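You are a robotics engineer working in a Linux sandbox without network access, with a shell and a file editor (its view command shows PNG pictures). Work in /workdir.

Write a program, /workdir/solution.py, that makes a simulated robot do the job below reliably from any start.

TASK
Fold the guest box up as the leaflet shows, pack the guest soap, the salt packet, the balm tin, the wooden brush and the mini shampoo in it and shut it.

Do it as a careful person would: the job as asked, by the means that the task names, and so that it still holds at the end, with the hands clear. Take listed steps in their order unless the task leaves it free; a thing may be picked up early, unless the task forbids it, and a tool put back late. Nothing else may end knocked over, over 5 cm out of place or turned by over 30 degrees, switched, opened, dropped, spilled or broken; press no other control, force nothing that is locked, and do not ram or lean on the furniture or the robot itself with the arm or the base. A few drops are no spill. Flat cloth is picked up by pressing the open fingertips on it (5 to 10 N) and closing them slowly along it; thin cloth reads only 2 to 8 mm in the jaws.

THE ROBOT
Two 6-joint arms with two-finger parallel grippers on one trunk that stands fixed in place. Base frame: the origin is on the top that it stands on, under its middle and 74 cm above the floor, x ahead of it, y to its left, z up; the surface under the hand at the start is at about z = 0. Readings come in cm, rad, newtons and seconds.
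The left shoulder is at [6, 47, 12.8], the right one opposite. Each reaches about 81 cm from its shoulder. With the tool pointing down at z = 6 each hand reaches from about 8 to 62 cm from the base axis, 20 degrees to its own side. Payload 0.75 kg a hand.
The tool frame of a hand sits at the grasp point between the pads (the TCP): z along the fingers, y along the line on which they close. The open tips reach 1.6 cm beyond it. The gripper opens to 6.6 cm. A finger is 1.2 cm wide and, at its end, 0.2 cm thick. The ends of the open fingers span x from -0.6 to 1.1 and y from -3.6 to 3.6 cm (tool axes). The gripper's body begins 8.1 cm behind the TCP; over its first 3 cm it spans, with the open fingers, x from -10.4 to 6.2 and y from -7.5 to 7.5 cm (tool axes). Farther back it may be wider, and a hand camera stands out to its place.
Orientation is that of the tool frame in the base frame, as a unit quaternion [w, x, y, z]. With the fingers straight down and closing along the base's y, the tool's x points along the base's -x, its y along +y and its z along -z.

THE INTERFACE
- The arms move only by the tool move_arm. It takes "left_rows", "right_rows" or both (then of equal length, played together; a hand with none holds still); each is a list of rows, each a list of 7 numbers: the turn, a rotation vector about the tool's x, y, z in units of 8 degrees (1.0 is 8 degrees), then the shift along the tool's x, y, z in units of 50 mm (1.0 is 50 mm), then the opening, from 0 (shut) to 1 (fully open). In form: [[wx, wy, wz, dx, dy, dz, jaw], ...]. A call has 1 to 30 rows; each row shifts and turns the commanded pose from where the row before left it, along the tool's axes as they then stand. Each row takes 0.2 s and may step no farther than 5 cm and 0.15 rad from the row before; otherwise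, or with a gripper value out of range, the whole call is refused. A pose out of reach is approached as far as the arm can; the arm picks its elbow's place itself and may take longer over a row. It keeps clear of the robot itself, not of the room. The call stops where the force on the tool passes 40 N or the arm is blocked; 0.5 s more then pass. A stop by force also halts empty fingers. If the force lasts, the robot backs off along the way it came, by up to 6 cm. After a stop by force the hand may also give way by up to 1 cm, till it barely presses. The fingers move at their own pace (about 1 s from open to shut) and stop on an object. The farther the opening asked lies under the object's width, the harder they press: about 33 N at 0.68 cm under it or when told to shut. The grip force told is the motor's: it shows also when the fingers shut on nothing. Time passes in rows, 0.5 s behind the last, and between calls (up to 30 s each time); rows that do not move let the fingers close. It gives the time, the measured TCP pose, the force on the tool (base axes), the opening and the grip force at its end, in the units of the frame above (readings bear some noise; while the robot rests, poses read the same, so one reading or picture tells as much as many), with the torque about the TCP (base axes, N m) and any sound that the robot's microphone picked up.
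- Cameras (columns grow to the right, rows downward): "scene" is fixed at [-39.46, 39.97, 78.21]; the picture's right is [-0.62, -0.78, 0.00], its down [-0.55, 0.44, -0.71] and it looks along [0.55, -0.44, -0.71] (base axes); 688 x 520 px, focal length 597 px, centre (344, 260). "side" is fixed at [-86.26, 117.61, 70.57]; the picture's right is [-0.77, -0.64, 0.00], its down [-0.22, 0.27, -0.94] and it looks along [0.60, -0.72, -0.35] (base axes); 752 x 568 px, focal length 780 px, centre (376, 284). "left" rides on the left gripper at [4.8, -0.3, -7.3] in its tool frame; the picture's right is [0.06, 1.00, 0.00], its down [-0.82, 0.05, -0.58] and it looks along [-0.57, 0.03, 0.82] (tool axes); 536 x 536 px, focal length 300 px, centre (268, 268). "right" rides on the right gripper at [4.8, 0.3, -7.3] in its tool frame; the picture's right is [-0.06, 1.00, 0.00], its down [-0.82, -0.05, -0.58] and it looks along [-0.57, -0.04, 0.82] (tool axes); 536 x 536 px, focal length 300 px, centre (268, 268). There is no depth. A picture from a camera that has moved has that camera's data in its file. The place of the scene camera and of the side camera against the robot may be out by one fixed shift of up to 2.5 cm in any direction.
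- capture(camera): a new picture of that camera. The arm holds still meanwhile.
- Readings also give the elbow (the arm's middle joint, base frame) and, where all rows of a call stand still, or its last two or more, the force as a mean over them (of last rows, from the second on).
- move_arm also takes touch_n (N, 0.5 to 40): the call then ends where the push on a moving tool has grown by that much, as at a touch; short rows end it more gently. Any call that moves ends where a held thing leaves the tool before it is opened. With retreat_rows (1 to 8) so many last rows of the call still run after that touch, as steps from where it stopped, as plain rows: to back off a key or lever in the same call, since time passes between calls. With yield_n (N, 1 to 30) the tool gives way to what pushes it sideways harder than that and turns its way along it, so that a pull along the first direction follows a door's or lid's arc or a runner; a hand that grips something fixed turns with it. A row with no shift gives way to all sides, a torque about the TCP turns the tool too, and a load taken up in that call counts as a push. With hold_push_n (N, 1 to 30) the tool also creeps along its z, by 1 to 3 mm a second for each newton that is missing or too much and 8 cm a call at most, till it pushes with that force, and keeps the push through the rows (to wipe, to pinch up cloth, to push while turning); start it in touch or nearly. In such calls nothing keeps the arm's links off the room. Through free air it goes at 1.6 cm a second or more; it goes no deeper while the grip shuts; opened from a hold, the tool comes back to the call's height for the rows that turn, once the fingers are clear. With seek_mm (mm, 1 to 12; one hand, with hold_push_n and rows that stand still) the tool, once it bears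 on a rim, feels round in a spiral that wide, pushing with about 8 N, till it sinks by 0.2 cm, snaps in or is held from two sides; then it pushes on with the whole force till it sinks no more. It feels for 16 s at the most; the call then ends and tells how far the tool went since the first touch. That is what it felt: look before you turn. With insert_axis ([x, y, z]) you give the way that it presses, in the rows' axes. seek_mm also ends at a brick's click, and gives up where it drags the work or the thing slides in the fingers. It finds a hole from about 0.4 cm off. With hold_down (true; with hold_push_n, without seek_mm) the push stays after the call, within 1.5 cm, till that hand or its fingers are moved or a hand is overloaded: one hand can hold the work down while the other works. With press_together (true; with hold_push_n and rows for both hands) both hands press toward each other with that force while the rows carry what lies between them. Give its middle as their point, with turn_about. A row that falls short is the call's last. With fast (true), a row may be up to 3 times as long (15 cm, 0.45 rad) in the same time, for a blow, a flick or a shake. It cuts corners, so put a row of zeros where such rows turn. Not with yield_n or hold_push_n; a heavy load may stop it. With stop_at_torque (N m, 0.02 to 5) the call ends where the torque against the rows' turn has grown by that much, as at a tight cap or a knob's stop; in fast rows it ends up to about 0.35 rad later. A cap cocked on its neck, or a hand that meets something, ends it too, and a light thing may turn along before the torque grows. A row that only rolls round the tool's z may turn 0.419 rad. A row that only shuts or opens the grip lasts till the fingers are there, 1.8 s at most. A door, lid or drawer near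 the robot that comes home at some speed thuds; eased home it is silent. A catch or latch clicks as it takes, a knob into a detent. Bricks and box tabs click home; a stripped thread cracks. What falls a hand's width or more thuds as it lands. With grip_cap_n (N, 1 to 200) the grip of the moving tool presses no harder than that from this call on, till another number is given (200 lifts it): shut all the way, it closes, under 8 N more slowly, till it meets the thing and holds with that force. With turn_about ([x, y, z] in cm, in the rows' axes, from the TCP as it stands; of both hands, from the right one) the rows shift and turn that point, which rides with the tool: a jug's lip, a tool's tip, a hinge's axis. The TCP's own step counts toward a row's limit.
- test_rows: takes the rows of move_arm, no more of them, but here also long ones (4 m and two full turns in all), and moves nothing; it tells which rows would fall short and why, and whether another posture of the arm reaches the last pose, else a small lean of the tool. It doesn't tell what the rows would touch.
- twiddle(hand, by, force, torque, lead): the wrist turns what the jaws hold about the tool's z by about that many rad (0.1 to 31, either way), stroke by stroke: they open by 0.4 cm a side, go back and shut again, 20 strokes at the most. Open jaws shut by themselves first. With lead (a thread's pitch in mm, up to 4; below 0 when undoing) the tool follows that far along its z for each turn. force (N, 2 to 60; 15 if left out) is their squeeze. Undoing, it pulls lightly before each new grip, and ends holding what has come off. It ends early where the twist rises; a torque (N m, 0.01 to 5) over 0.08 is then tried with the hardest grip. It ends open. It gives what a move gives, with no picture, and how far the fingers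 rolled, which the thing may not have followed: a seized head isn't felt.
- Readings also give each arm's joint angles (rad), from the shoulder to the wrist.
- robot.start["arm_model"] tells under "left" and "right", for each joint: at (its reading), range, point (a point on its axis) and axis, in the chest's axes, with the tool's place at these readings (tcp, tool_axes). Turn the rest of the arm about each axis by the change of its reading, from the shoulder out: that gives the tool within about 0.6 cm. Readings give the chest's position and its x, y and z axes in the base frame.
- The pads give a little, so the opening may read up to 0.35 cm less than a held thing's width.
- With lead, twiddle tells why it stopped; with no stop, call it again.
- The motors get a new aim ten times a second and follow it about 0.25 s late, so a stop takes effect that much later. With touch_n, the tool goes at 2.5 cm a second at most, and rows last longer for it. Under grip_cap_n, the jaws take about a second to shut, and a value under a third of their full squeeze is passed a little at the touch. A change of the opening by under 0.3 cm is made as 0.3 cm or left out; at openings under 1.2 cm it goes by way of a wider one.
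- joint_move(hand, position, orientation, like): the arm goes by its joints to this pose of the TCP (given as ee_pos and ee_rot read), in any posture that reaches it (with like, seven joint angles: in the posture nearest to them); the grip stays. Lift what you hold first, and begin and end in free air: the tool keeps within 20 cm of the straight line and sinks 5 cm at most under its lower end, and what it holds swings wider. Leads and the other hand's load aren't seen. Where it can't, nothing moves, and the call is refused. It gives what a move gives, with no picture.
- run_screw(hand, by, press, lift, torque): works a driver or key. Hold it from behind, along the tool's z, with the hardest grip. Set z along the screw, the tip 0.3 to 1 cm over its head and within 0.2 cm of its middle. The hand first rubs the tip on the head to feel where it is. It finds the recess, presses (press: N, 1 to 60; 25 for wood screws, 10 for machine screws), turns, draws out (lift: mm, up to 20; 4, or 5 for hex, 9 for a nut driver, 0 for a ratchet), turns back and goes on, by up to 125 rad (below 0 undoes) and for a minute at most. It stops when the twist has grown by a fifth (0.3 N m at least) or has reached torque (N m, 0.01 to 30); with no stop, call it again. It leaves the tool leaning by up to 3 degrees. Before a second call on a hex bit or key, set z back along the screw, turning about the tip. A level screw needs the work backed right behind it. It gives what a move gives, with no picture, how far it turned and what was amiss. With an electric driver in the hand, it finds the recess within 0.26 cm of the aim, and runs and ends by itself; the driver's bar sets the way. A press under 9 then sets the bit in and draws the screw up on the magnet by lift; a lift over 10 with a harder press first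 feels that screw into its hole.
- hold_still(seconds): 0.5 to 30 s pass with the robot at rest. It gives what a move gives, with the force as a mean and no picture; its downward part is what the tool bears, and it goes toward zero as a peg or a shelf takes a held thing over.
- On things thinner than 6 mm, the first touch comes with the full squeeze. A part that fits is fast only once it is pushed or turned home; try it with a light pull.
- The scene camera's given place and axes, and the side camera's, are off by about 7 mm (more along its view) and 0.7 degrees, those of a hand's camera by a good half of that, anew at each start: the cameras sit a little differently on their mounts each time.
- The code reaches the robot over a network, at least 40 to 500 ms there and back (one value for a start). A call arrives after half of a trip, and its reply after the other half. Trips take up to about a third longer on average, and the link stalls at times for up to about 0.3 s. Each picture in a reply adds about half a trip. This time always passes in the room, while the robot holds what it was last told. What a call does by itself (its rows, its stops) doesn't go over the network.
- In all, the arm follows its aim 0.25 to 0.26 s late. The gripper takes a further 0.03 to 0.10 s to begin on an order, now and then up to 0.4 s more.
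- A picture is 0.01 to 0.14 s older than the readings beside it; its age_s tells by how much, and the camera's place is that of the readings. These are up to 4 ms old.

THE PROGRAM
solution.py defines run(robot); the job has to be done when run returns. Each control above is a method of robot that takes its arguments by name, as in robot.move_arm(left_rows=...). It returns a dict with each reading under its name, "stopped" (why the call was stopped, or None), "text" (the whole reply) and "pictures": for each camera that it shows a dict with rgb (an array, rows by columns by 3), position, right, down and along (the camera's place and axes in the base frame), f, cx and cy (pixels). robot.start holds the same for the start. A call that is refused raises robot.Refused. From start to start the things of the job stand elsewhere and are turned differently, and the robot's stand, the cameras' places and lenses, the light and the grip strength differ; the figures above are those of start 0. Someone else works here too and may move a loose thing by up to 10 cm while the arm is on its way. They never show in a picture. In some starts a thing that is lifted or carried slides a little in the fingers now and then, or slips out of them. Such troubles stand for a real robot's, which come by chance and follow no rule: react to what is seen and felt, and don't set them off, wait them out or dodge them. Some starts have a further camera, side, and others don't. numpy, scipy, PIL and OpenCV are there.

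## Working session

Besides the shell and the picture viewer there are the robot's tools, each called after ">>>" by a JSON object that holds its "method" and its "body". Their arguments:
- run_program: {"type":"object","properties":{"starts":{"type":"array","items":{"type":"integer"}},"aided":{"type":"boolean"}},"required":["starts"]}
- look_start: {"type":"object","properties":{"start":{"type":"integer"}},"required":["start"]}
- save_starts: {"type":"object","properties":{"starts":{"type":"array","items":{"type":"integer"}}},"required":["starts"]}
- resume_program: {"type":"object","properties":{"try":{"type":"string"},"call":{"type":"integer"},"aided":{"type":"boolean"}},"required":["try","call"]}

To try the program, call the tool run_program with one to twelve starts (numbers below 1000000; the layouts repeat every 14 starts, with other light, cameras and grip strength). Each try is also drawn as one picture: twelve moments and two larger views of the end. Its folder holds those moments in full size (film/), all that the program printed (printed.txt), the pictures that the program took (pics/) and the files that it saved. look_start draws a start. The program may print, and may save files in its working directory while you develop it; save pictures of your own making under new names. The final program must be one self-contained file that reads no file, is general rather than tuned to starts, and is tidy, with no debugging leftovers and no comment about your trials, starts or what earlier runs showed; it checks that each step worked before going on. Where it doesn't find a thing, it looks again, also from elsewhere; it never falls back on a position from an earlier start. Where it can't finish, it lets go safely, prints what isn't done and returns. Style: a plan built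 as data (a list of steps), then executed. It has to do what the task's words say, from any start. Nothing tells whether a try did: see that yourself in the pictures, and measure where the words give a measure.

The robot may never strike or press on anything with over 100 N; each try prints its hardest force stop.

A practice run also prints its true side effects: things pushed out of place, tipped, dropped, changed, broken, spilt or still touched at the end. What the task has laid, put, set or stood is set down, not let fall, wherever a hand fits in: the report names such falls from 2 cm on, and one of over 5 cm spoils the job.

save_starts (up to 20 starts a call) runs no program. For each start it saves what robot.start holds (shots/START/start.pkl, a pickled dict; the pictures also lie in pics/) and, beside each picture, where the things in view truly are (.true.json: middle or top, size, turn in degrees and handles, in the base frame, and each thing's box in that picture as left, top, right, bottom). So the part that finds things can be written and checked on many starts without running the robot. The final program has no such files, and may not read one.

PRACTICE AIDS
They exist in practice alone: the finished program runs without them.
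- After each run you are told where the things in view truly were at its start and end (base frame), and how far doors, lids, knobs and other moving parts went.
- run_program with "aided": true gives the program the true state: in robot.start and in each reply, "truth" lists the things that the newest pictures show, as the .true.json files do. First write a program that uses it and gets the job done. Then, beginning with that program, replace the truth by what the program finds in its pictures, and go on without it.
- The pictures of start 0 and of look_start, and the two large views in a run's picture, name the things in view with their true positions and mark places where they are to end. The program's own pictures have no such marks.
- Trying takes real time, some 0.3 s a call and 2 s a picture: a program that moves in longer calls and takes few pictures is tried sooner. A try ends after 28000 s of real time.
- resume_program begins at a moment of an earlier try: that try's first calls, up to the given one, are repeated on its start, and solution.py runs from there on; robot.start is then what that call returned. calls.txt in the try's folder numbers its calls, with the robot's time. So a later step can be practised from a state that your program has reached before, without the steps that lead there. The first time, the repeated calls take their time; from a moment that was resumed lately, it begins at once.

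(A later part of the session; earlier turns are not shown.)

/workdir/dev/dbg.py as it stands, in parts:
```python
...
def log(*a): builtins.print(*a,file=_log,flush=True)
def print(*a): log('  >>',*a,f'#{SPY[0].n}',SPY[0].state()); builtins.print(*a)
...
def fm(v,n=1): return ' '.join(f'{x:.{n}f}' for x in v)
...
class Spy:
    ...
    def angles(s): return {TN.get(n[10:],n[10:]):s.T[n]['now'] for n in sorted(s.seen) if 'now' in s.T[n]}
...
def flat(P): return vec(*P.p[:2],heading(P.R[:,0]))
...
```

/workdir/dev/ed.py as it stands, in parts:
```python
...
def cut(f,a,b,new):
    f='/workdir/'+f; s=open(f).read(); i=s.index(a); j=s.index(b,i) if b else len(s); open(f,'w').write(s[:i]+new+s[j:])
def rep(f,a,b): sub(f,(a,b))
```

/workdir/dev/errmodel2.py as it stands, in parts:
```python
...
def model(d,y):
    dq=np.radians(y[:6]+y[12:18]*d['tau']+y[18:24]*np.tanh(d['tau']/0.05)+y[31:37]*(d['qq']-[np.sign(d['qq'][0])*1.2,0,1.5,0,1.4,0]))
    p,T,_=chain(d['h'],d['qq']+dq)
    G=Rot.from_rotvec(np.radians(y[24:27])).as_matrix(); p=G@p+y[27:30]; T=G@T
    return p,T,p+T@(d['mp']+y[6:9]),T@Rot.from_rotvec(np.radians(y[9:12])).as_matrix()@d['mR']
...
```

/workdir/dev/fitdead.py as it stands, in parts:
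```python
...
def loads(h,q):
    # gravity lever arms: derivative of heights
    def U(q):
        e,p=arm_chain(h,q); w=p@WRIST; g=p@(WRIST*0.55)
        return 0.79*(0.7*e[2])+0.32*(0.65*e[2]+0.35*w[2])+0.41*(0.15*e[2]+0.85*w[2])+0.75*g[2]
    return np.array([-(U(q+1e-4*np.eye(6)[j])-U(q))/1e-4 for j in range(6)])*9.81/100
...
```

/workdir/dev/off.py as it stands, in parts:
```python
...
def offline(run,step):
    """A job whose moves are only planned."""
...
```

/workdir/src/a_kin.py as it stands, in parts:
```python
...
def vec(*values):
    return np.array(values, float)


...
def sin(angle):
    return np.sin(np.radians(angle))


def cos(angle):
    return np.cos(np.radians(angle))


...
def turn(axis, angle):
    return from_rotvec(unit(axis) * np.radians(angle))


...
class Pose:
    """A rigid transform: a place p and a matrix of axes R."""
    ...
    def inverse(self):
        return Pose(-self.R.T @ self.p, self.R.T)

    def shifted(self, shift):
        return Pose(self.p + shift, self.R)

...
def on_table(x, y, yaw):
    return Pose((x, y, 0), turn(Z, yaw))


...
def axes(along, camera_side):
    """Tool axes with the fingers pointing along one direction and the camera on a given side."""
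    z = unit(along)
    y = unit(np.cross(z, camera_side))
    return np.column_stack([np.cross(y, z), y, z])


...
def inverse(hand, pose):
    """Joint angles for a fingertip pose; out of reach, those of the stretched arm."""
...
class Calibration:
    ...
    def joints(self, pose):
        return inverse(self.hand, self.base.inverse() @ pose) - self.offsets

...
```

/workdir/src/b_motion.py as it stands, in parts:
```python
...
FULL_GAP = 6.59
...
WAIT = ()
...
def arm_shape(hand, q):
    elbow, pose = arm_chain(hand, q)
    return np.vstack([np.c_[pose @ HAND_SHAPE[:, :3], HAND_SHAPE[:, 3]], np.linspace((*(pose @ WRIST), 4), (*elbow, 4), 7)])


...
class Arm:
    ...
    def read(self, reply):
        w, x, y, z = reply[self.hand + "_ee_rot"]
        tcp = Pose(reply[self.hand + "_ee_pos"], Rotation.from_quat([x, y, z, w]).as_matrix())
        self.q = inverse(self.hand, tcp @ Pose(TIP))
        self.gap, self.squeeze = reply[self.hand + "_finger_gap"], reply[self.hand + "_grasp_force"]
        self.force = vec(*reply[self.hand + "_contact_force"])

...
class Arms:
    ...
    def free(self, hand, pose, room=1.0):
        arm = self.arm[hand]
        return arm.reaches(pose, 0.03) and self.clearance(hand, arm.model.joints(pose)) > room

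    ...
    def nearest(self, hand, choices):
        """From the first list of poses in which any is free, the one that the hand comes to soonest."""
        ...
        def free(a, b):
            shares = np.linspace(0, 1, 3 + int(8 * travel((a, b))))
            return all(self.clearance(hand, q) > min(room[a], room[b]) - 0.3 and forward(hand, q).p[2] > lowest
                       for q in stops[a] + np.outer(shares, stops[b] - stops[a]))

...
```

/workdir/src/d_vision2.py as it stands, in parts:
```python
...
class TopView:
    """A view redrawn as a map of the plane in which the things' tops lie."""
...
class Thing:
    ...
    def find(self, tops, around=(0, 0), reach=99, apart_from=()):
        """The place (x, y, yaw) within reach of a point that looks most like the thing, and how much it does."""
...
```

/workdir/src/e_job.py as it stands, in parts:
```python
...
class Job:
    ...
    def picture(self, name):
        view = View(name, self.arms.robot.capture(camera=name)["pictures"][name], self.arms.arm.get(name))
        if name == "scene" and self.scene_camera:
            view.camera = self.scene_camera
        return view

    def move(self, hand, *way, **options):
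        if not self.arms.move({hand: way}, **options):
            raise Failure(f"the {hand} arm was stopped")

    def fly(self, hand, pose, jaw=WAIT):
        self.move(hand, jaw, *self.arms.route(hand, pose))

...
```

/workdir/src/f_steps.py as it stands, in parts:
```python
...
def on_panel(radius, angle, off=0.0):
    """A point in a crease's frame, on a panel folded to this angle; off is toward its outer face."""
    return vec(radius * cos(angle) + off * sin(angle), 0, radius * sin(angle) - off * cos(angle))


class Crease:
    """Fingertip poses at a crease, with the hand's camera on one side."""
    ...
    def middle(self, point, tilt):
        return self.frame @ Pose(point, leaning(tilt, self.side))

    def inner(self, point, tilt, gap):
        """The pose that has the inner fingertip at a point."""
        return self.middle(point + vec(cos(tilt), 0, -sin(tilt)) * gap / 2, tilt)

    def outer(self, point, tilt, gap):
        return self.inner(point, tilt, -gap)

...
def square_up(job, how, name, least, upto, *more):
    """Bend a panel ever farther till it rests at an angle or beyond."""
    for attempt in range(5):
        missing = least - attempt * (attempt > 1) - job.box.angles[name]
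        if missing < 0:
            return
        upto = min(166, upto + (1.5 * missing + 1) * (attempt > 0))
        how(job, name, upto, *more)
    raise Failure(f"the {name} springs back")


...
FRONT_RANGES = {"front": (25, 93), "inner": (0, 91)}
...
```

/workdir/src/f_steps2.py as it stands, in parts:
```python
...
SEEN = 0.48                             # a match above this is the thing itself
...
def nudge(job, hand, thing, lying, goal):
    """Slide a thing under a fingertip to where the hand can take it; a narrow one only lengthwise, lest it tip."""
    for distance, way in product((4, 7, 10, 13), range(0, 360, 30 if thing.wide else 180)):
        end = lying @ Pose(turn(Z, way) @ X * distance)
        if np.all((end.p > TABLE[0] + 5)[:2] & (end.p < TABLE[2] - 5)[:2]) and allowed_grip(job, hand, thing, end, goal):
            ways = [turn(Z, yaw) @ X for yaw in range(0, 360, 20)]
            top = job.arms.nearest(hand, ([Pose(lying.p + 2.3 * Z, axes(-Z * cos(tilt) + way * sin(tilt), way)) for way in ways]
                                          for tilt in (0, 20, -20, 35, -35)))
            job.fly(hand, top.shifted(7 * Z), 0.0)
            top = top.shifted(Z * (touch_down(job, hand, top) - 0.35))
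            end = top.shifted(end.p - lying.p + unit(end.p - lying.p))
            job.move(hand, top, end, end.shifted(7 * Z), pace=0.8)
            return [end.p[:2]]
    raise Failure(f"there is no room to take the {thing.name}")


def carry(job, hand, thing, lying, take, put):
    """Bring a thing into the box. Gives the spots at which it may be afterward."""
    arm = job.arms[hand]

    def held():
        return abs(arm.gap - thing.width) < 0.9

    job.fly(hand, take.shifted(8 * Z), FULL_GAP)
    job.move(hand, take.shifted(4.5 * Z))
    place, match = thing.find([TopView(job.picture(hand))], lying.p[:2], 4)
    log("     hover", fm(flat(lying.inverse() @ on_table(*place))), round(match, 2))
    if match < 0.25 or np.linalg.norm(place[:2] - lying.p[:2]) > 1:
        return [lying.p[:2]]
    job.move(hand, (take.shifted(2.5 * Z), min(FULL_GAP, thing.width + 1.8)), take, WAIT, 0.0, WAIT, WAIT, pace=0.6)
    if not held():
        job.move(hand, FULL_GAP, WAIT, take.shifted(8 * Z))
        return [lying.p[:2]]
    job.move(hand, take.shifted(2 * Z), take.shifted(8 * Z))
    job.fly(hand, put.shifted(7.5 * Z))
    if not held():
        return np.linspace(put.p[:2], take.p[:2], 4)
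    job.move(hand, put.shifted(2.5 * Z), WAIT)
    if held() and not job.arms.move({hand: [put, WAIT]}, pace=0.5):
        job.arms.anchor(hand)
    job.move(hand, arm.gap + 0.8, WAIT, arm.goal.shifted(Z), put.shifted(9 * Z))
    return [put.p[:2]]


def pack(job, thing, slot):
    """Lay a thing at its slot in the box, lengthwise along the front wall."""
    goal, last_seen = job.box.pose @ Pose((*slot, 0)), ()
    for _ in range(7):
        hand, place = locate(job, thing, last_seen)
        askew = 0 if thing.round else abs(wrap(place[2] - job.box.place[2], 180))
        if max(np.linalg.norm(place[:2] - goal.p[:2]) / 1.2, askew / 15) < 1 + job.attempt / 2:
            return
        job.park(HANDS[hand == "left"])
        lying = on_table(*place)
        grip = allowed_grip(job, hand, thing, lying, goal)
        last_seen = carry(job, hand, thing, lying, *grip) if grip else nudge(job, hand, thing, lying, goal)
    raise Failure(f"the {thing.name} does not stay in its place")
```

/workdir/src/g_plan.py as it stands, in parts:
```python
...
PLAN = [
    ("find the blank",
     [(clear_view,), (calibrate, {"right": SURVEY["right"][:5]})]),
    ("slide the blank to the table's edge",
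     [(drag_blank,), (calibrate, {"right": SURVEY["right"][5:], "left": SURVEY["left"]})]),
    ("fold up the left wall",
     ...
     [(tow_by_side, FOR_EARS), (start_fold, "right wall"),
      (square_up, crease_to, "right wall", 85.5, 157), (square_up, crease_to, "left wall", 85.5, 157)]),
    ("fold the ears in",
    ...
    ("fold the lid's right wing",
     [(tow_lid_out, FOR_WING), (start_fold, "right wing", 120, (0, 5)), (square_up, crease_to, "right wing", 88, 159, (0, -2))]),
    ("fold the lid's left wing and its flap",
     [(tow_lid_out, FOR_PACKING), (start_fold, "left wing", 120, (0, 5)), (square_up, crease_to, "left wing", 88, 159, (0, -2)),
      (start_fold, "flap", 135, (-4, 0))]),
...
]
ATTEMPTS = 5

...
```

```bash
cd /workdir && cat > tmp/a.py <<'E'
import pickle,glob
for d in sorted(glob.glob('/workdir/runs/11[014]_*')):
    S=pickle.load(open(d+'/states.pkl','rb'))
    if 18 not in S: continue
    s=pickle.loads(S[18]); T=s['T']; A=s['job']['box'][2]
    s9=pickle.loads(S[9])['T']
    g=lambda n,T=T:T['guest box '+n]['now']
    lg=open(d+'/log.txt').read()
    print(d[-11:],'RS %.1f>%.1f (m %.1f) LS %.1f>%.1f (m %.1f) RFE %.1f LFE %.1f FW %.0f WT %.0f IW %.0f'%(g('right side',s9),g('right side'),A['right wall'],g('left side',s9),g('left side'),A['left wall'],g('right front ear'),g('left front ear'),g('front wall'),g('wall top'),g('inner wall')), 'STOP' if 'lock it: the right arm was stopped' in lg else '')
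E
python3 tmp/a.py; sed -n 243,247p runs/114_start53/calls.txt | cut -c1-300
```

```text
111_start28 RS 87.2>87.6 (m 88.2) LS 87.4>87.3 (m 86.7) RFE 87.8 LFE 88.6 FW 43 WT 6 IW 4 
111_start32 RS 88.2>88.2 (m 88.8) LS 87.0>87.2 (m 86.0) RFE 88.6 LFE 88.4 FW 42 WT 4 IW 12 
111_start34 RS 88.0>87.9 (m 88.4) LS 87.1>87.3 (m 86.5) RFE 88.3 LFE 88.5 FW 43 WT 6 IW 11 
111_start36 RS 88.0>87.6 (m 88.7) LS 87.3>87.3 (m 87.1) RFE 87.9 LFE 88.0 FW 43 WT 6 IW 3 
111_start38 RS 85.9>86.7 (m 87.9) LS 86.8>87.0 (m 85.8) RFE 88.6 LFE 88.3 FW 43 WT 7 IW 12 STOP
111_start39 RS 87.7>88.4 (m 88.5) LS 86.8>87.0 (m 86.1) RFE 88.9 LFE 88.5 FW 44 WT 7 IW 4 STOP
114_start30 RS 88.1>87.9 (m 88.2) LS 86.6>86.8 (m 86.2) RFE 88.5 LFE 88.1 FW 42 WT 13 IW 4 
114_start33 RS 87.9>88.1 (m 89.2) LS 88.3>88.3 (m 87.4) RFE 88.0 LFE 88.2 FW 41 WT 7 IW 6 
114_start35 RS 87.4>88.4 (m 89.4) LS 88.0>88.2 (m 86.9) RFE 88.5 LFE 88.1 FW 42 WT 10 IW 7 
114_start37 RS 85.6>86.5 (m 86.7) LS 87.1>87.4 (m 86.8) RFE 89.5 LFE 88.6 FW 43 WT 6 IW 5 
114_start40 RS 85.4>85.8 (m 86.9) LS 87.8>88.1 (m 86.6) RFE 89.1 LFE 88.3 FW 41 WT 14 IW 9 
114_start41 RS 85.8>86.7 (m 87.1) LS 88.8>89.2 (m 88.1) RFE 89.4 LFE 88.1 FW 42 WT 8 IW 5 
114_start42 RS 85.4>85.7 (m 86.6) LS 86.8>87.1 (m 86.4) RFE 89.0 LFE 88.4 FW 43 WT 5 IW 4 STOP
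114_start43 RS 86.5>87.2 (m 87.6) LS 87.3>87.6 (m 86.0) RFE 88.7 LFE 88.6 FW 44 WT 3 IW 6 
114_start46 RS 87.9>88.3 (m 88.4) LS 86.4>86.6 (m 85.7) RFE 88.5 LFE 88.6 FW 43 WT 10 IW 3 STOP
114_start50 RS 88.0>88.5 (m 89.1) LS 87.3>87.5 (m 86.5) RFE 88.8 LFE 88.5 FW 44 WT 6 IW 7 
114_start52 RS 87.8>88.8 (m 89.2) LS 88.5>88.7 (m 87.3) RFE 88.7 LFE 88.7 FW 42 WT 6 IW 6 
114_start53 RS 84.6>85.4 (m 85.8) LS 87.5>87.8 (m 86.5) RFE 88.4 LFE 88.4 FW 43 WT 7 IW 5 STOP
243 718.0 s move_arm
244 722.3 s move_arm
245 724.1 s move_arm
246 725.6 s move_arm
247 728.1 s move_arm
```

```bash
cd /workdir && cp -r src old/src6 && cat dev/ed.py && python3 - <<'E'
exec(open('/workdir/dev/ed.py').read())
rep('f_steps2.py',"for tilt in (0, 20, -20, 35, -35)))","for tilt in (0, -20, -35, 20)))")
E
cat > tmp/b.py <<'E'
exec(open('/workdir/dev/off.py').read())
job=offline('114_start40',30)
T=job.arms.robot.T
print({k:(v['centre'],v.get('size'),v['yaw']) for k,v in T.items() if not k.startswith('guest box')})
t=T['salt packet']; lying=on_table(*t['centre'][:2],t['yaw']); hand='left'; print(job.rear)
D=[(49,37,3.2,10.6)]
for tilt in (0,-10,-20,-28,-35,-45,20,35):
  o=[]
  for yaw in range(0,360,20):
    way=turn(Z,yaw)@X; p=Pose(lying.p + 2.3 * Z, axes(-Z * cos(tilt) + way * sin(tilt), way))
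    if job.arms.free(hand,p,1.8):
        S=arm_shape(hand,job.arms[hand].model.joints(p))
        o.append((yaw,round(float(min(np.hypot(max(0,np.hypot(x-a,y-b)-r),max(0,z-hh))-rr for x,y,z,rr in S for a,b,r,hh in D)),1)))
  print(tilt,o)
E
python3 tmp/b.py; sed -n '/^29 /,/^31 /p' runs/114_start40/log.txt | cut -c1-170; timeout 500 python3 dev/gripcheck.py
```

```text
def sub(f,*pairs):
    f='/workdir/'+f; s=open(f).read()
    for a,b in pairs:
        assert s.count(a)==1,(f,a,s.count(a)); s=s.replace(a,b)
    open(f,'w').write(s)
def cut(f,a,b,new):
    f='/workdir/'+f; s=open(f).read(); i=s.index(a); j=s.index(b,i) if b else len(s); open(f,'w').write(s[:i]+new+s[j:])
def rep(f,a,b): sub(f,(a,b))
{'guest soap': ([16.2, -19.2, 1.4], [7.5, 5.0, 2.2], 90.0), 'salt packet': ([52.0, 22.9, 1.1], [6.0, 4.2, 2.2], -16.0), 'balm tin': ([31.6, -42.5, 1.0], [5.0, 5.0, 2.0], -71.0), 'wooden brush': ([7.8, 22.2, 1.1], [8.2, 3.0, 2.2], -1.0), 'mini shampoo': ([20.2, 26.7, 1.1], [8.6, 3.4, 2.1], -1.0), 'pocket tissue pack': ([49.0, 37.0, 5.3], [5.5, 2.6, 10.5], -98.0), 'bath salts jar': ([50.0, -54.0, 5.5], [8.0, 7.8, 11.0], -90.0), 'colour catcher box': ([51.0, 83.0, 7.5], [11.0, 3.5, 15.0], -100.0), 'bubble bath bottle': ([50.4, -64.7, 11.5], [8.4, 5.2, 23.0], -84.0), 'descaler bottle': ([51.0, -100.0, 12.0], [8.4, 5.2, 24.0], -78.0)}
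-14.199999999999918
0 []
-10 []
-20 []
-28 []
-35 []
-45 [(180, 3.8)]
20 []
35 [(340, 1.2)]
29 #322 pack guest soap d 0.00 0.29 -0.43 IW-4 | 13.1 -15.4 90.3 
    locate #325 left 51.3 23.2 164.5 true 0.0 -0.1 -0
    nudge #333 true 47.1 24.5 -16
    locate #335 left 47.0 24.4 164.3 true -0.1 -0.1 -0
     hover 0.3 0.1 -0.2 0.91
    carry #345 z -0.42 0.00 -0.91 n1 true 3.9 -3.9 -1
    locate #348 right 16.0 -11.2 89.8 true -0.1 -0.2 -1
30 #348 pack salt packet d -0.02 0.39 0.02 IW-4 | 13.2 -15.4 89.8 
    locate #350 right 30.9 -42.3 31.1 true 0.3 -0.1 78
     hover 0.1 -0.0 -31.2 0.91
    carry #360 z 0.00 0.00 -1.00 n1 true -5.4 3.2 79
    locate #362 right 8.8 -20.7 18.7 true 0.3 -0.1 -29
31 #362 pack balm tin d -0.05 0.39 0.00 IW-4 | 13.2 -15.4 89.8 
0  soap t0 c13.8 D7.6/14.3 | acket t15 c1.5 D7.2/13.8 | m tin t0 c5.9 | brush t27 c3.1 | ampoo t15 c7.2
1  soap t0 c12.3 | acket t15 c5.5 | m tin t15 c5.6 D1.8/9.9 | brush t15 c11.8 | ampoo t15 c11.3
2  soap t0 c14.1 D5.1/11.2 | acket t15 c6.9 | m tin t0 c1.4 | brush t30 c1.1 | ampoo t15 c9.8
3  soap t0 c2.8 | acket t15 c7.6 | m tin t0 c6.3 | brush t15 c1.4 | ampoo t15 c3.8
4  soap t0 c7.0 | acket t15 c0.8 D4.3/9.8 | m tin t0 c12.1 D2.8/6.6 | brush t15 c8.0 | ampoo t15 c1.8
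5  soap t0 c5.6 | acket t15 c10.1 | m tin t15 c1.1 | brush t25 c1.3 | ampoo t15 c13.3
6  soap t15 c13.3 D4.2/7.1 | acket t15 c6.1 | m tin t0 c3.3 | brush t15 c7.7 | ampoo t15 c2.7
7  soap t0 c3.6 | acket t15 c6.5 | m tin t0 c9.4 | brush t15 c4.2 | ampoo t15 c3.2
8  soap t0 c4.2 | acket t15 c4.7 D6.1/14.5 | m tin t0 c3.7 | brush t15 c6.4 | ampoo t15 c4.0
9  soap t0 c1.3 D1.5/7.5 | acket t15 c1.5 | m tin t0 c6.8 | brush t25 c1.4 | ampoo t15 c7.0
10  soap t0 c10.6 | acket t15 c8.6 | m tin t0 c1.8 | brush t15 c3.8 | ampoo t15 c12.0
11  soap t0 c5.0 | acket t15 c4.5 | m tin t0 c5.8 | brush t27 c3.2 | ampoo t15 c2.6
12  soap t25 c0.9 | acket NUDGE | m tin t0 c5.0 | brush t15 c7.5 | ampoo t15 c6.9
13  soap t0 c5.2 | acket t15 c5.9 | m tin t0 c13.5 D4.7/11.1 | brush t15 c6.0 | ampoo t15 c6.8Traceback (most recent call last):
  File "<stdin>", line 2, in <module>
  File "<string>", line 8, in rep
  File "<string>", line 2, in sub
FileNotFoundError: [Errno 2] No such file or directory: '/workdir/f_steps2.py'
```

```bash
cd /workdir && python3 - <<'E'
exec(open('/workdir/dev/ed.py').read())
rep('src/f_steps2.py','''            ways = [turn(Z, yaw) @ X for yaw in range(0, 360, 20)]
            top = job.arms.nearest(hand, ([Pose(lying.p + 2.3 * Z, axes(-Z * cos(tilt) + way * sin(tilt), way)) for way in ways]
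                                          for tilt in (0, 20, -20, 35, -35)))
''','''            # The hand may lean only toward its camera, which lifts the long side of its body over what stands near.
            sides = [turn(Z, yaw) @ X for yaw in range(0, 360, 10)]
            top = job.arms.nearest(hand, ([Pose(lying.p + 2.3 * Z, axes(-Z * cos(tilt) - side * sin(tilt), side))
                                           for side in sides] for tilt in range(0, 51, 5)))
''')
rep('src/f_steps2.py','''def carry(job, hand, thing, lying, take, put):
    """Bring a thing into the box. Gives the spots at which it may be afterward."""
    arm = job.arms[hand]

    def held():
        return abs(arm.gap - thing.width) < 0.9

    job.fly(hand, take.shifted(8 * Z), FULL_GAP)
    job.move(hand, take.shifted(4.5 * Z))
    place, match = thing.find([TopView(job.picture(hand))], lying.p[:2], 4)
    log("     hover", fm(flat(lying.inverse() @ on_table(*place))), round(match, 2))
    if match < 0.25 or np.linalg.norm(place[:2] - lying.p[:2]) > 1:
        return [lying.p[:2]]
''','''def carry(job, hand, thing, lying, take, put, confirmed):
    """Bring a thing into the box, if it still lies where it was seen. Gives the spots at which it may be afterward."""
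    arm = job.arms[hand]

    def held():
        return abs(arm.gap - thing.width) < 0.9

    job.fly(hand, take.shifted(8 * Z), FULL_GAP)
    job.move(hand, take.shifted(4.5 * Z))
    place, match = thing.find([TopView(job.picture(hand))], lying.p[:2], 4)
    moved = np.linalg.norm(place[:2] - lying.p[:2]) > 1
    if moved and match > SEEN or not confirmed and (moved or match < 0.25):
        return [lying.p[:2]]
''')
rep('src/f_steps2.py','''        last_seen = carry(job, hand, thing, lying, *grip) if grip else nudge(job, hand, thing, lying, goal)
''','''        confirmed = any(np.linalg.norm(place[:2] - spot) < 0.7 for spot in last_seen)
        last_seen = carry(job, hand, thing, lying, *grip, confirmed) if grip else nudge(job, hand, thing, lying, goal)
''')
rep('src/g_plan.py','''(square_up, crease_to, "right wall", 85.5, 157), (square_up, crease_to, "left wall", 85.5, 157)''','''(square_up, crease_to, "right wall", 87.3, 158), (square_up, crease_to, "left wall", 85.8, 158.5)''')
rep('src/g_plan.py','"right wing", 88, 159','"right wing", 89, 160')
rep('src/g_plan.py','"left wing", 88, 159','"left wing", 89, 160')
rep('src/g_plan.py','ATTEMPTS = 5','ATTEMPTS = 7')
rep('src/f_steps.py','''        upto = min(166, upto + (1.5 * missing + 1) * (attempt > 0))''','''        upto = min(166, upto + (missing + attempt - 1) * (attempt > 0))''')
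E
grep -h -B1 -A3 "hover" runs/114_start30/log.txt | head -30 | cut -c1-150; for d in runs/11[014]_*; do grep -E '^(6|7|8) ' $d/log.txt | sed -E 's/ (start_fold|square_up).*\|/ /; s/[RL][BF]E=[-0-9]+//g' | tr '\n' ';'; echo; done
```

```text
    locate #337 right 36.3 -51.0 16.8 true -0.5 -0.2 -0
     hover -0.2 0.0 -0.0 0.91
    carry #348 z 0.00 0.00 -1.00 n1 true -4.2 -3.0 -1
    locate #350 right 15.8 -18.9 88.6 true -0.4 -0.3 -0
29 #350 pack guest soap d 0.11 -0.01 0.49  | 13.2 -15.0 89.2 
    locate #352 left 29.5 37.7 160.7 true -0.5 -0.1 -0
     hover 0.5 0.1 2.2 0.91
    carry #363 z -0.26 0.00 -0.97 n1 true 3.8 -4.0 -1
    locate #366 right 16.9 -11.2 90.0 true -0.1 -0.3 -2
30 #366 pack salt packet d 0.04 0.13 0.94  | 13.3 -14.9 88.8 
--
     test short: row 17, 18, 19 (row 17: the arm would meet the
     hover 0.1 -0.1 0.2 0.91
    carry #379 z 0.00 0.00 -1.00 n1 true -5.5 3.0 -29
    locate #381 right 9.8 -20.6 149.6 true -0.1 -0.1 -89
31 #381 pack balm tin d 0.04 0.13 0.94  | 13.3 -14.9 88.8 
--
     test hort: row 19 (row 19: the arm would meet the robot's 
     hover -2.6 -2.5 89.4 0.3
    carry #422 z -0.42 0.00 -0.91 n1 true 44.0 10.2 -69
    locate #424 left 3.8 29.4 20.3 true 0.5 -0.2 -1
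     test hort: row 18, 19 (row 18: the arm would meet the robo
     hover -2.9 2.6 93.7 0.34
    carry #429 z -0.42 0.00 -0.91 n1 true 44.0 10.2 -69
    locate #431 left 3.8 29.4 21.4 true 0.5 -0.2 -2
     test hort: row 18, 19 (row 18: the arm would meet the robo
     hover -0.7 4.2 -20.7 0.31
    carry #436 z -0.42 0.00 -0.91 n1 true 44.0 10.2 -69
    locate #438 left 3.8 29.3 20.7 true 0.5 -0.2 -1
     test hort: row 19 (row 19: the arm would meet the robot's 

6 #130  4.1 -20.3 6.4 ;7 #146  1.8 -20.3 5.6   RS=88;8 #154  2.9 -19.9 7.6   LS=87;
6 #119  3.0 -20.3 5.3 ;7 #135  1.4 -20.0 4.1   RS=89;8 #143  2.5 -19.9 5.5   LS=87;
6 #94  2.1 -20.8 3.5 ;7 #110  -0.5 -20.5 0.5   RS=88;8 #118  0.5 -20.2 2.1   LS=87;
6 #108  0.7 -20.0 3.5 ;7 #124  -2.1 -19.6 0.8   RS=88;8 #132  -1.2 -19.4 2.4   LS=87;
6 #104  2.0 -20.6 3.3 ;7 #112  0.5 -20.5 1.2   RS=86;8 #120  1.9 -20.4 2.6   LS=87;
6 #94  1.3 -20.5 3.3 ;7 #110  -1.5 -20.1 1.7   RS=88;8 #118  -0.1 -19.7 3.2   LS=87;
6 #109  -0.8 -20.4 5.2 ;7 #125  -2.8 -20.9 4.4   RS=88;8 #133  -2.0 -20.7 5.6   LS=87;
6 #107  0.1 -20.4 4.1 ;7 #123  -2.0 -20.4 2.9   RS=88;8 #139  0.6 -20.0 5.6   LS=88;
6 #143  3.3 -20.9 5.3 ;7 #159  0.7 -20.9 2.1   RS=88;8 #175  3.8 -20.2 5.0   LS=88;
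6 #107  1.5 -20.7 3.1 ;7 #115  -0.2 -20.4 1.4   RS=86;8 #123  1.1 -20.1 3.2   LS=87;
6 #120  1.4 -20.8 4.1 ;7 #128  0.2 -20.9 3.2   RS=86;8 #136  0.6 -20.7 4.4   LS=88;
6 #118  2.7 -20.2 5.6 ;7 #126  1.6 -19.9 3.8   RS=86;8 #142  4.0 -19.5 6.9   LS=89;
6 #109  0.6 -20.5 0.2 ;7 #117  -1.0 -20.3 -1.1   RS=86;8 #125  0.3 -20.0 0.6   LS=87;
7 #105  2.3 -20.4 5.5   RS=87;8 #113  3.6 -19.9 7.2   LS=87;
6 #93  1.1 -20.6 4.1 ;7 #109  -0.9 -20.4 3.3   RS=88;8 #117  0.2 -20.0 4.4   LS=86;
6 #102  1.8 -19.9 5.0 ;7 #118  -0.1 -19.8 4.0   RS=88;8 #126  0.9 -19.5 5.2   LS=87;
6 #106  2.1 -20.8 3.5 ;7 #122  -0.6 -21.0 1.7   RS=88;8 #138  2.2 -20.3 4.6   LS=88;
6 #155  1.7 -20.3 5.2 ;7 #163  0.1 -20.4 4.4   RS=85;8 #171  1.5 -20.0 5.8   LS=88;
```

```bash
cd /workdir && cat > tmp/x.py <<'E'
ATTEMPTS=1; FRAMES={18:'front'}
def roll_over(job):
    crease = Crease(job.box.crease("front", (0.7, 0)), -1)
    def tip(x, z, tilt=25, gap=2.6):
        return crease.inner(vec(x, 0, z), tilt, gap), gap
    def arc(x, z, tilt=25, out=0.55):
        return tip(x, z, tilt, (out - x) / cos(tilt))
    job.doubt |= FRONT_RANGES
    job.fly("right", *tip(9.3, 13, 12))
    job.move("right", tip(9.3, 5.5, 12), tip(7, 5.3), tip(4, 7.0), tip(1, 8.0), tip(-0.6, 8.0), pace=1.5)
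    for st in [tip(-1.7,7.7), arc(-2.5,7.0), arc(-3.0,6.2), arc(-3.2,5.4), arc(-3.2,4.7), arc(-3.2,4.0,20), arc(-3.0,3.2,10), tip(-2.8, 2.2, 0, 3.2), tip(-2.9, 0.6, 0, 3.2)]:
        job.move("right", st, pace=1.0)
    job.move("right", tip(-2.3, 0.6, -6, 3.0), WAIT, tip(-1.8, 0.6, -6, 2.2),
             WAIT, WAIT, tip(-1.2, 0.7, -6, 1.4), WAIT, WAIT, pace=1.0)
    for pull in (0.1, 0.3, 0.5, 0.5):
        job.move("right", tip(pull - 0.33, 0.8, -6 - 10 * pull, 0.0), *[WAIT] * 4, tip(-0.33, 0.8, 0, 0.0), *[WAIT] * 4)
        if job.arms["right"].gap < 1.0:
            break
    job.move("right", tip(-0.33, 0.7, -5, 0.0), tip(-0.1, 0.6, -10, 0.0), *[WAIT] * 4)
    job.move("right", 2.2, WAIT, WAIT, (crease.middle((-0.33, 0, 1), 0), 5.0), WAIT, crease.middle((-0.33, 0, 8), 0))
PLAN[5][1][3]=(roll_over,)
E
dev/mk 114_start53:18 --last 18 --loud 18 -x tmp/x.py
```

```text
resume 114_start53 call 242 [713.2]
```

>>> {"method": "resume_program", "body": {"try": "114_start53", "call": 242, "aided": true}}

```text
start 53: the program ran to its end; ended at 743 s after 17 calls; force stops 2, the hardest at 40 N; side effects: guest box is still touched; picture: runs/115_start53/film.png
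truly, at the start (base frame, cm): guest box middle [5.6, -18.9, 0.2], turned -25.0 degrees; guest soap middle [42.2, -35.2, 1.1], turned -104.0 degrees; guest box inside top [5.7, -18.7, 0.3], turned -25.0 degrees; salt packet middle [14.6, 26.1, 1.1], turned -5.0 degrees; balm tin middle [27.4, -44.6, 1.0], turned 50.0 degrees; wooden brush middle [1.8, 30.5, 1.1], turned -98.0 degrees; mini shampoo middle [39.2, 26.7, 1.1], turned 140.0 degrees; guest box leaflet middle [47.9, -3.1, 13.3], turned -92.0 degrees; guest box right lid wing middle [25.9, -2.5, 0.2], turned to 0.0 degrees (shut 90.0, open 0.0); guest box lid middle [15.5, 2.0, 0.2], turned to 0.0 degrees (shut 90.0, open 0.0); guest box lid flap middle [20.2, 11.8, 0.2], turned to 0.0 degrees (shut 90.0, open 0.0); guest box right back ear middle [21.8, -13.5, 0.2], turned to 0.0 degrees (shut 90.0, open 0.0); guest box back wall middle [10.7, -8.2, 0.2], turned to -0.0 degrees (shut 90.0, open 0.0); bath salts jar middle [55.0, -54.0, 5.5], turned -90.0 degrees; guest box left lid wing middle [5.5, 7.2, 0.2], turned to 0.0 degrees (shut 90.0, open 0.0); guest box right side middle [16.8, -24.1, 0.2], turned to 0.0 degrees (shut 90.0, open 0.0)
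truly, at the end (base frame, cm): guest box middle [13.8, -16.3, 0.1], turned 14.0 degrees; guest soap middle [42.2, -35.2, 1.1], turned -104.0 degrees; guest box inside top [13.8, -16.1, 0.3], turned 14.0 degrees; salt packet middle [14.6, 26.1, 1.1], turned -5.0 degrees; balm tin middle [27.4, -44.6, 1.0], turned 50.0 degrees; wooden brush middle [1.8, 30.5, 1.1], turned -98.0 degrees; mini shampoo middle [39.2, 26.7, 1.1], turned 140.0 degrees; guest box wall top middle [16.0, -24.9, 5.5], turned to 77.4 degrees (shut 90.0, open 0.0); guest box inner wall middle [15.9, -24.5, 3.0], turned to 101.6 degrees (shut 90.0, open 0.0); guest box front wall middle [16.1, -25.2, 2.8], turned to 89.6 degrees (shut 90.0, open 0.0); guest box back wall middle [10.9, -4.8, 0.2], turned to 0.2 degrees (shut 90.0, open 0.0); guest box left back ear middle [5.1, -9.4, 2.9], turned to 89.5 degrees (shut 90.0, open 0.0); guest box right back ear middle [18.2, -6.1, 2.9], turned to 89.8 degrees (shut 90.0, open 0.0); guest box right front ear middle [22.5, -23.2, 2.9], turned to 89.6 degrees (shut 90.0, open 0.0); guest box left front ear middle [9.4, -26.5, 2.9], turned to 89.6 degrees (shut 90.0, open 0.0); guest box left side middle [4.4, -18.7, 2.8], turned to 88.7 degrees (shut 90.0, open 0.0)
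truly, parts that move: guest box right lid wing turns from 90 (shut) to 0 (open) degrees: 0 at the start, 0 to 0.6 on the way, 0.4 at the end; guest box lid turns from 90 (shut) to 0 (open) degrees: 0 at the start, -0.3 to 0.1 on the way, -0.1 at the end; guest box lid flap turns from 90 (shut) to 0 (open) degrees: 0 at the start, 0 to 1.3 on the way, 0.1 at the end; guest box right back ear turns from 90 (shut) to 0 (open) degrees: 0 at the start, -19.7 to 152.5 on the way, 89.8 at the end; guest box back wall turns from 90 (shut) to 0 (open) degrees: -0 at the start, -2.3 to 0.2 on the way, 0.2 at the end; guest box left lid wing turns from 90 (shut) to 0 (open) degrees: 0 at the start, 0 to 0.2 on the way, 0.1 at the end; guest box right side turns from 90 (shut) to 0 (open) degrees: 0 at the start, 0 to 144.9 on the way, 88.6 at the end; guest box right front ear turns from 90 (shut) to 0 (open) degrees: -0 at the start, -19.5 to 150.3 on the way, 89.6 at the end
```

```bash
cd /workdir && cut -c1-170 runs/115_start53/log.txt
```

```text
  #245 r at 10.5 0.7 12.7 err -0.1 -0.0 -0.0 F 0 2 1 gap 2.58 0 | 13.8 -16.4 14.0 FW=43 IW=5 LBE=90 LFE=88 LS=88 RBE=90 RFE=88 RS=85 WT=7
  #246 r at 0.8 0.8 7.6 err 0.2 0.1 0.1 F 3 -1 1 gap 2.56 0 | 13.8 -16.4 14.0 FW=90 IW=7 WT=9
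  #247 r at -0.2 0.8 7.2 err 0.3 0.1 0.0 F 8 -1 0 gap 2.5 0 | 13.8 -16.3 14.0 FW=91 IW=14 LFE=96 RFE=94 WT=20
  #248 r at -1.0 0.8 6.5 err 0.0 0.1 0.2 F 4 2 6 gap 3.38 0 | 13.8 -16.3 14.0 IW=16 LFE=102 RFE=98 WT=41
  #249 r at -1.3 0.8 5.6 err -0.0 0.1 0.2 F 1 1 6 gap 3.92 1 | 13.8 -16.3 14.0 LFE=99 RFE=96 WT=58
  #250 r at -1.4 0.8 4.8 err -0.1 0.1 0.3 F -1 1 7 gap 3.92 2 | 13.8 -16.3 14.0 LFE=93 WT=73
  #251 r at -1.5 0.8 4.2 err -0.1 0.1 0.4 F 0 1 8 gap 3.92 2 | 13.8 -16.3 14.0 RS=89 WT=82
  #252 r at -1.5 0.9 3.7 err -0.1 0.2 0.4 F 2 -4 5 gap 3.92 0 | 13.8 -16.3 14.0 LS=90 RFE=94 RS=90 WT=95
  #253 r at -1.5 1.0 3.4 err -0.2 0.3 0.5 F 1 -2 7 gap 3.62 1 | 13.8 -16.3 14.0 IW=26 WT=98
  #254 r at -1.6 1.0 2.6 err -0.4 0.3 0.4 F -1 -2 4 gap 3.28 2 | 13.8 -16.3 14.0 IW=41 LFE=91 RFE=92
  #255 r at -1.5 0.8 0.9 err -0.2 0.1 0.3 F -2 2 4 gap 3.26 1 | 13.8 -16.3 14.0 IW=55
  #256 r at -0.7 0.8 1.0 err -0.2 0.1 0.2 F -4 1 3 gap 1.56 16 | 13.8 -16.3 14.0 IW=100 LFE=90 LS=88 RFE=90 RS=88 WT=72
  #257 r at -0.4 0.8 1.0 err -0.1 0.1 0.2 F -0 1 7 gap 0.8 33 | 13.8 -16.3 14.0 IW=110 WT=70
  #258 r at -0.4 0.8 0.9 err -0.3 0.1 0.3 F 7 -4 4 gap 1.04 33 | 13.8 -16.3 13.9 IW=103 WT=77
  #259 r at -0.4 0.7 7.8 err -0.1 0.0 -0.2 F 0 0 -2 gap 5.04 0 | 13.8 -16.3 14.0 IW=102
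18 #259 roll_over d -0.14 -0.11 0.15 FW-45 IW-96 RS-3 | 13.8 -16.3 14.0 
```

```bash
cd /workdir && python3 - <<'E'
exec(open('/workdir/dev/ed.py').read())
cut('src/f_steps.py','def roll_over(job):','    for pull in (0.1','''def roll_over(job):
    """Push the inner wall over the ears and down, then squeeze it against the front wall till its tabs catch."""
    crease = Crease(job.box.crease("front", (0.7, 0)), -1)

    def tip(x, z, tilt=25, gap=2.6):
        return crease.inner(vec(x, 0, z), tilt, gap), gap

    def behind(front, gap):
        return crease.outer(on_panel(4.5, front, 0.3), 26, gap), gap

    if job.box.angles["front"] > 84:
        return
    job.doubt |= FRONT_RANGES
    if job.box.angles["inner"] < 27:
        job.fly("right", *tip(9.3, 13, 12))
        job.move("right", tip(9.3, 5.5, 12), tip(7, 5.3), tip(4, 6.7), tip(1, 7.5), pace=1.5)
        job.move("right", tip(-0.6, 7.5), tip(-1.7, 7.3), tip(-2.4, 6.8, 25, 3.3), pace=0.4)
    else:
        job.fly("right", *tip(-1.7, 14, 0, 6.5))
        job.move("right", tip(-1.7, 6.2, 0, 6.5), *(behind(front, 6.5) for front in range(40, 91, 10)), pace=1.5)
        job.move("right", *(behind(90, gap) for gap in (5.6, 4.7, 3.8)))
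    job.move("right", tip(-2.9, 6.2, 25, 3.8), tip(-3.1, 5.4, 25, 3.8), tip(-3.1, 4.7, 25, 3.8), tip(-3.1, 4.0, 20, 3.8),
             tip(-2.9, 3.2, 10, 3.3), tip(-2.8, 2.2, 0, 3.3), pace=0.3)
    job.move("right", tip(-2.9, 0.6, 0, 3.3), WAIT, tip(-2.3, 0.6, -6, 2.9), WAIT, tip(-1.8, 0.6, -6, 2.2),
             WAIT, WAIT, tip(-1.2, 0.7, -6, 1.4), WAIT, WAIT, pace=0.7)
''')
E
cat > tmp/x.py <<'E'
ATTEMPTS=1; FRAMES={18:'front'}
_jm=Job.move
def _m(job,h,*w,**k):
    if k.get('pace') in (0.3,0.4): k['touch_n']=25
    _jm(job,h,*w,**k)
Job.move=_m
E
dev/mk 114_start53:18 --last 18 --loud 18 -x tmp/x.py
```

```text
resume 114_start53 call 242 [713.2]
```

>>> {"method": "resume_program", "body": {"try": "114_start53", "call": 242, "aided": true}}

```text
start 53: the program ran to its end; ended at 740 s after 10 calls; force stops 0; side effects: guest box is still touched; picture: runs/116_start53/film.png
truly, at the start (base frame, cm): guest box middle [5.6, -18.9, 0.2], turned -25.0 degrees; guest soap middle [42.2, -35.2, 1.1], turned -104.0 degrees; guest box inside top [5.7, -18.7, 0.3], turned -25.0 degrees; salt packet middle [14.6, 26.1, 1.1], turned -5.0 degrees; balm tin middle [27.4, -44.6, 1.0], turned 50.0 degrees; wooden brush middle [1.8, 30.5, 1.1], turned -98.0 degrees; mini shampoo middle [39.2, 26.7, 1.1], turned 140.0 degrees; guest box leaflet middle [47.9, -3.1, 13.3], turned -92.0 degrees; guest box right lid wing middle [25.9, -2.5, 0.2], turned to 0.0 degrees (shut 90.0, open 0.0); guest box lid middle [15.5, 2.0, 0.2], turned to 0.0 degrees (shut 90.0, open 0.0); guest box lid flap middle [20.2, 11.8, 0.2], turned to 0.0 degrees (shut 90.0, open 0.0); guest box right back ear middle [21.8, -13.5, 0.2], turned to 0.0 degrees (shut 90.0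, open 0.0); guest box back wall middle [10.7, -8.2, 0.2], turned to -0.0 degrees (shut 90.0, open 0.0); bath salts jar middle [55.0, -54.0, 5.5], turned -90.0 degrees; guest box left lid wing middle [5.5, 7.2, 0.2], turned to 0.0 degrees (shut 90.0, open 0.0); guest box right side middle [16.8, -24.1, 0.2], turned to 0.0 degrees (shut 90.0, open 0.0)
truly, at the end (base frame, cm): guest box middle [13.8, -16.3, 0.1], turned 14.0 degrees; guest soap middle [42.2, -35.2, 1.1], turned -104.0 degrees; guest box inside top [13.8, -16.1, 0.3], turned 14.0 degrees; salt packet middle [14.6, 26.1, 1.1], turned -5.0 degrees; balm tin middle [27.4, -44.6, 1.0], turned 50.0 degrees; wooden brush middle [1.8, 30.5, 1.1], turned -98.0 degrees; mini shampoo middle [39.2, 26.7, 1.1], turned 140.0 degrees; guest box wall top middle [16.0, -24.9, 5.5], turned to 74.8 degrees (shut 90.0, open 0.0); guest box inner wall middle [15.9, -24.5, 3.0], turned to 104.1 degrees (shut 90.0, open 0.0); guest box front wall middle [16.1, -25.2, 2.8], turned to 89.7 degrees (shut 90.0, open 0.0); guest box back wall middle [10.9, -4.8, 0.2], turned to 0.2 degrees (shut 90.0, open 0.0); guest box left back ear middle [5.1, -9.4, 2.9], turned to 89.5 degrees (shut 90.0, open 0.0); guest box right back ear middle [18.2, -6.1, 2.9], turned to 89.8 degrees (shut 90.0, open 0.0); guest box left front ear middle [9.4, -26.5, 2.9], turned to 89.6 degrees (shut 90.0, open 0.0); guest box left side middle [4.4, -18.7, 2.8], turned to 88.6 degrees (shut 90.0, open 0.0); guest box right side middle [23.2, -13.9, 2.8], turned to 88.6 degrees (shut 90.0, open 0.0)
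truly, parts that move: guest box right lid wing turns from 90 (shut) to 0 (open) degrees: 0 at the start, 0 to 0 on the way, 0 at the end; guest box lid turns from 90 (shut) to 0 (open) degrees: 0 at the start, 0 to 0 on the way, 0 at the end; guest box lid flap turns from 90 (shut) to 0 (open) degrees: 0 at the start, 0 to 0 on the way, 0 at the end; guest box right back ear turns from 90 (shut) to 0 (open) degrees: 0 at the start, 0 to 89.8 on the way, 89.8 at the end; guest box back wall turns from 90 (shut) to 0 (open) degrees: -0 at the start, -0 to 0.2 on the way, 0.2 at the end; guest box left lid wing turns from 90 (shut) to 0 (open) degrees: 0 at the start, 0 to 0 on the way, 0 at the end; guest box right side turns from 90 (shut) to 0 (open) degrees: 0 at the start, 0 to 88.6 on the way, 88.6 at the end; guest box left back ear turns from 90 (shut) to 0 (open) degrees: 89.6 at the start, 89.5 to 89.6 on the way, 89.5 at the end
```

```bash
cd /workdir && cut -c1-220 runs/116_start53/log.txt
```

```text
  #245 r at 10.5 0.7 12.7 err -0.1 -0.0 -0.0 F 0 2 1 gap 2.58 0 | 13.8 -16.4 14.0 FW=43 IW=5 LBE=90 LFE=88 LS=88 RBE=90 RS=85 WT=7
  #246 r at 2.4 0.8 7.0 err 0.2 0.1 0.1 F 2 -1 0 gap 2.56 0 | 13.8 -16.4 14.0 FW=79 IW=7 RFE=88 WT=9
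  #247 r at -0.8 0.8 6.0 err 0.1 0.1 -0.1 F 6 1 5 gap 3.26 0 | 13.8 -16.3 14.0 FW=91 IW=15 LFE=107 RFE=102 WT=46
  #248 r at -1.5 0.8 2.5 err -0.4 0.1 0.3 F 0 -2 4 gap 3.34 2 | 13.8 -16.3 14.0 FW=88 IW=58 LFE=89 RFE=89 WT=85
  #249 r at -0.7 0.7 0.9 err -0.2 0.0 0.2 F -4 1 5 gap 1.52 7 | 13.8 -16.3 14.0 FW=89 IW=102 WT=72
  #250 r at -0.5 0.7 1.0 err -0.1 0.0 0.2 F -3 2 3 gap 0.8 33 | 13.8 -16.3 14.0 IW=112 WT=68
  #251 r at -0.4 0.8 0.9 err -0.3 0.1 0.3 F 9 -6 10 gap 1.04 33 | 13.8 -16.3 13.9 IW=106 WT=75
  #252 r at -0.5 0.8 7.9 err -0.2 0.1 -0.1 F -0 1 -2 gap 5.04 0 | 13.8 -16.3 13.9 IW=104
18 #252 roll_over d -0.14 -0.10 0.27 FW-46 IW-98 | 13.8 -16.3 13.9 
```

```bash
cd /workdir && cat > tmp/x.py <<'E'
ATTEMPTS=1; FRAMES={17:'front'}
E
dev/mk 114_start33:17 --last 17 --loud 17 -x tmp/x.py
```

```text
resume 114_start33 call 195 [594.8]
```

>>> {"method": "resume_program", "body": {"try": "114_start33", "call": 195, "aided": true}}

```text
start 33: the program ran to its end; ended at 677 s after 34 calls; force stops 0; side effects: none; picture: runs/117_start33/film.png
truly, at the start (base frame, cm): guest box middle [6.8, -19.9, 0.2], turned 14.0 degrees; guest soap middle [27.7, -55.0, 1.1], turned 61.0 degrees; guest box inside top [6.7, -19.7, 0.3], turned 14.0 degrees; salt packet middle [14.6, 19.5, 1.1], turned -40.0 degrees; balm tin middle [19.8, -44.6, 1.0], turned 18.0 degrees; wooden brush middle [37.0, 6.2, 1.1], turned 43.0 degrees; mini shampoo middle [31.3, 27.0, 1.1], turned -160.0 degrees; pocket tissue pack middle [54.0, 37.0, 5.3], turned -98.0 degrees; guest box leaflet middle [48.5, -20.8, 13.3], turned -88.0 degrees; guest box right front ear middle [21.6, -28.3, 0.2], turned to -0.0 degrees (shut 90.0, open 0.0); bath salts jar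 middle [55.0, -54.0, 5.5], turned -90.0 degrees; guest box inner wall middle [11.1, -37.1, 0.2], turned to -0.0 degrees (shut 90.0, open 0.0); guest box wall top middle [10.4, -34.3, 0.2], turned to -0.0 degrees (shut 90.0, open 0.0); guest box front wall middle [9.7, -31.4, 0.2], turned to -0.0 degrees (shut 90.0, open 0.0); guest box right side middle [18.7, -16.9, 0.2], turned to 0.0 degrees (shut 90.0, open 0.0); bubble bath bottle middle [56.0, -64.0, 11.5], turned -104.0 degrees
truly, at the end (base frame, cm): guest box middle [13.6, -17.0, 0.2], turned 14.0 degrees; guest soap middle [27.7, -55.0, 1.1], turned 61.0 degrees; guest box inside top [13.6, -16.8, 0.3], turned 14.0 degrees; salt packet middle [15.0, 19.7, 1.1], turned -46.0 degrees; balm tin middle [19.8, -44.6, 1.0], turned 18.0 degrees; wooden brush middle [37.0, 6.2, 1.1], turned 43.0 degrees; mini shampoo middle [31.3, 27.0, 1.1], turned -160.0 degrees; guest box right back ear middle [18.0, -6.7, 2.9], turned to 90.3 degrees (shut 90.0, open 0.0); guest box left back ear middle [4.8, -10.2, 2.9], turned to 91.1 degrees (shut 90.0, open 0.0); guest box back wall middle [10.6, -5.5, 0.2], turned to 0.1 degrees (shut 90.0, open 0.0); guest box right side middle [23.0, -14.5, 2.8], turned to 88.4 degrees (shut 90.0, open 0.0); guest box left side middle [4.2, -19.4, 2.8], turned to 88.5 degrees (shut 90.0, open 0.0); guest box inner wall middle [18.0, -34.1, 0.3], turned to 0.3 degrees (shut 90.0, open 0.0); guest box wall top middle [17.3, -31.3, 0.2], turned to 0.7 degrees (shut 90.0, open 0.0); guest box right front ear middle [22.4, -23.9, 2.9], turned to 87.9 degrees (shut 90.0, open 0.0); guest box front wall middle [16.6, -28.4, 0.2], turned to 0.8 degrees (shut 90.0, open 0.0)
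truly, parts that move: guest box right front ear turns from 90 (shut) to 0 (open) degrees: -0 at the start, -32.8 to 149.8 on the way, 87.9 at the end; guest box inner wall turns from 90 (shut) to 0 (open) degrees: -0 at the start, -1.1 to 0.3 on the way, 0.3 at the end; guest box wall top turns from 90 (shut) to 0 (open) degrees: -0 at the start, -1 to 0.7 on the way, 0.7 at the end; guest box front wall turns from 90 (shut) to 0 (open) degrees: -0 at the start, -0 to 1 on the way, 0.8 at the end; guest box right side turns from 90 (shut) to 0 (open) degrees: 0 at the start, 0 to 149.7 on the way, 88.4 at the end; guest box left front ear turns from 90 (shut) to 0 (open) degrees: -0 at the start, -29.1 to 150.1 on the way, 88 at the end; guest box left side turns from 90 (shut) to 0 (open) degrees: 0 at the start, 0 to 148.6 on the way, 88.5 at the end; guest box back wall turns from 90 (shut) to 0 (open) degrees: -0 at the start, -2.5 to 0.4 on the way, 0.1 at the end
roll the front wall over the ears and lock it: the right hand missed the card
Not done: roll the front wall over the ears and lock it; fold the lid's right wing; fold the lid's left wing and its flap; tow the box to where both hands reach in; pack the guest soap; pack the salt packet; pack the balm tin; pack the wooden brush; pack the mini shampoo; tow the box to where the lid can swing; shut the lid; press the front wall home and draw back
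```

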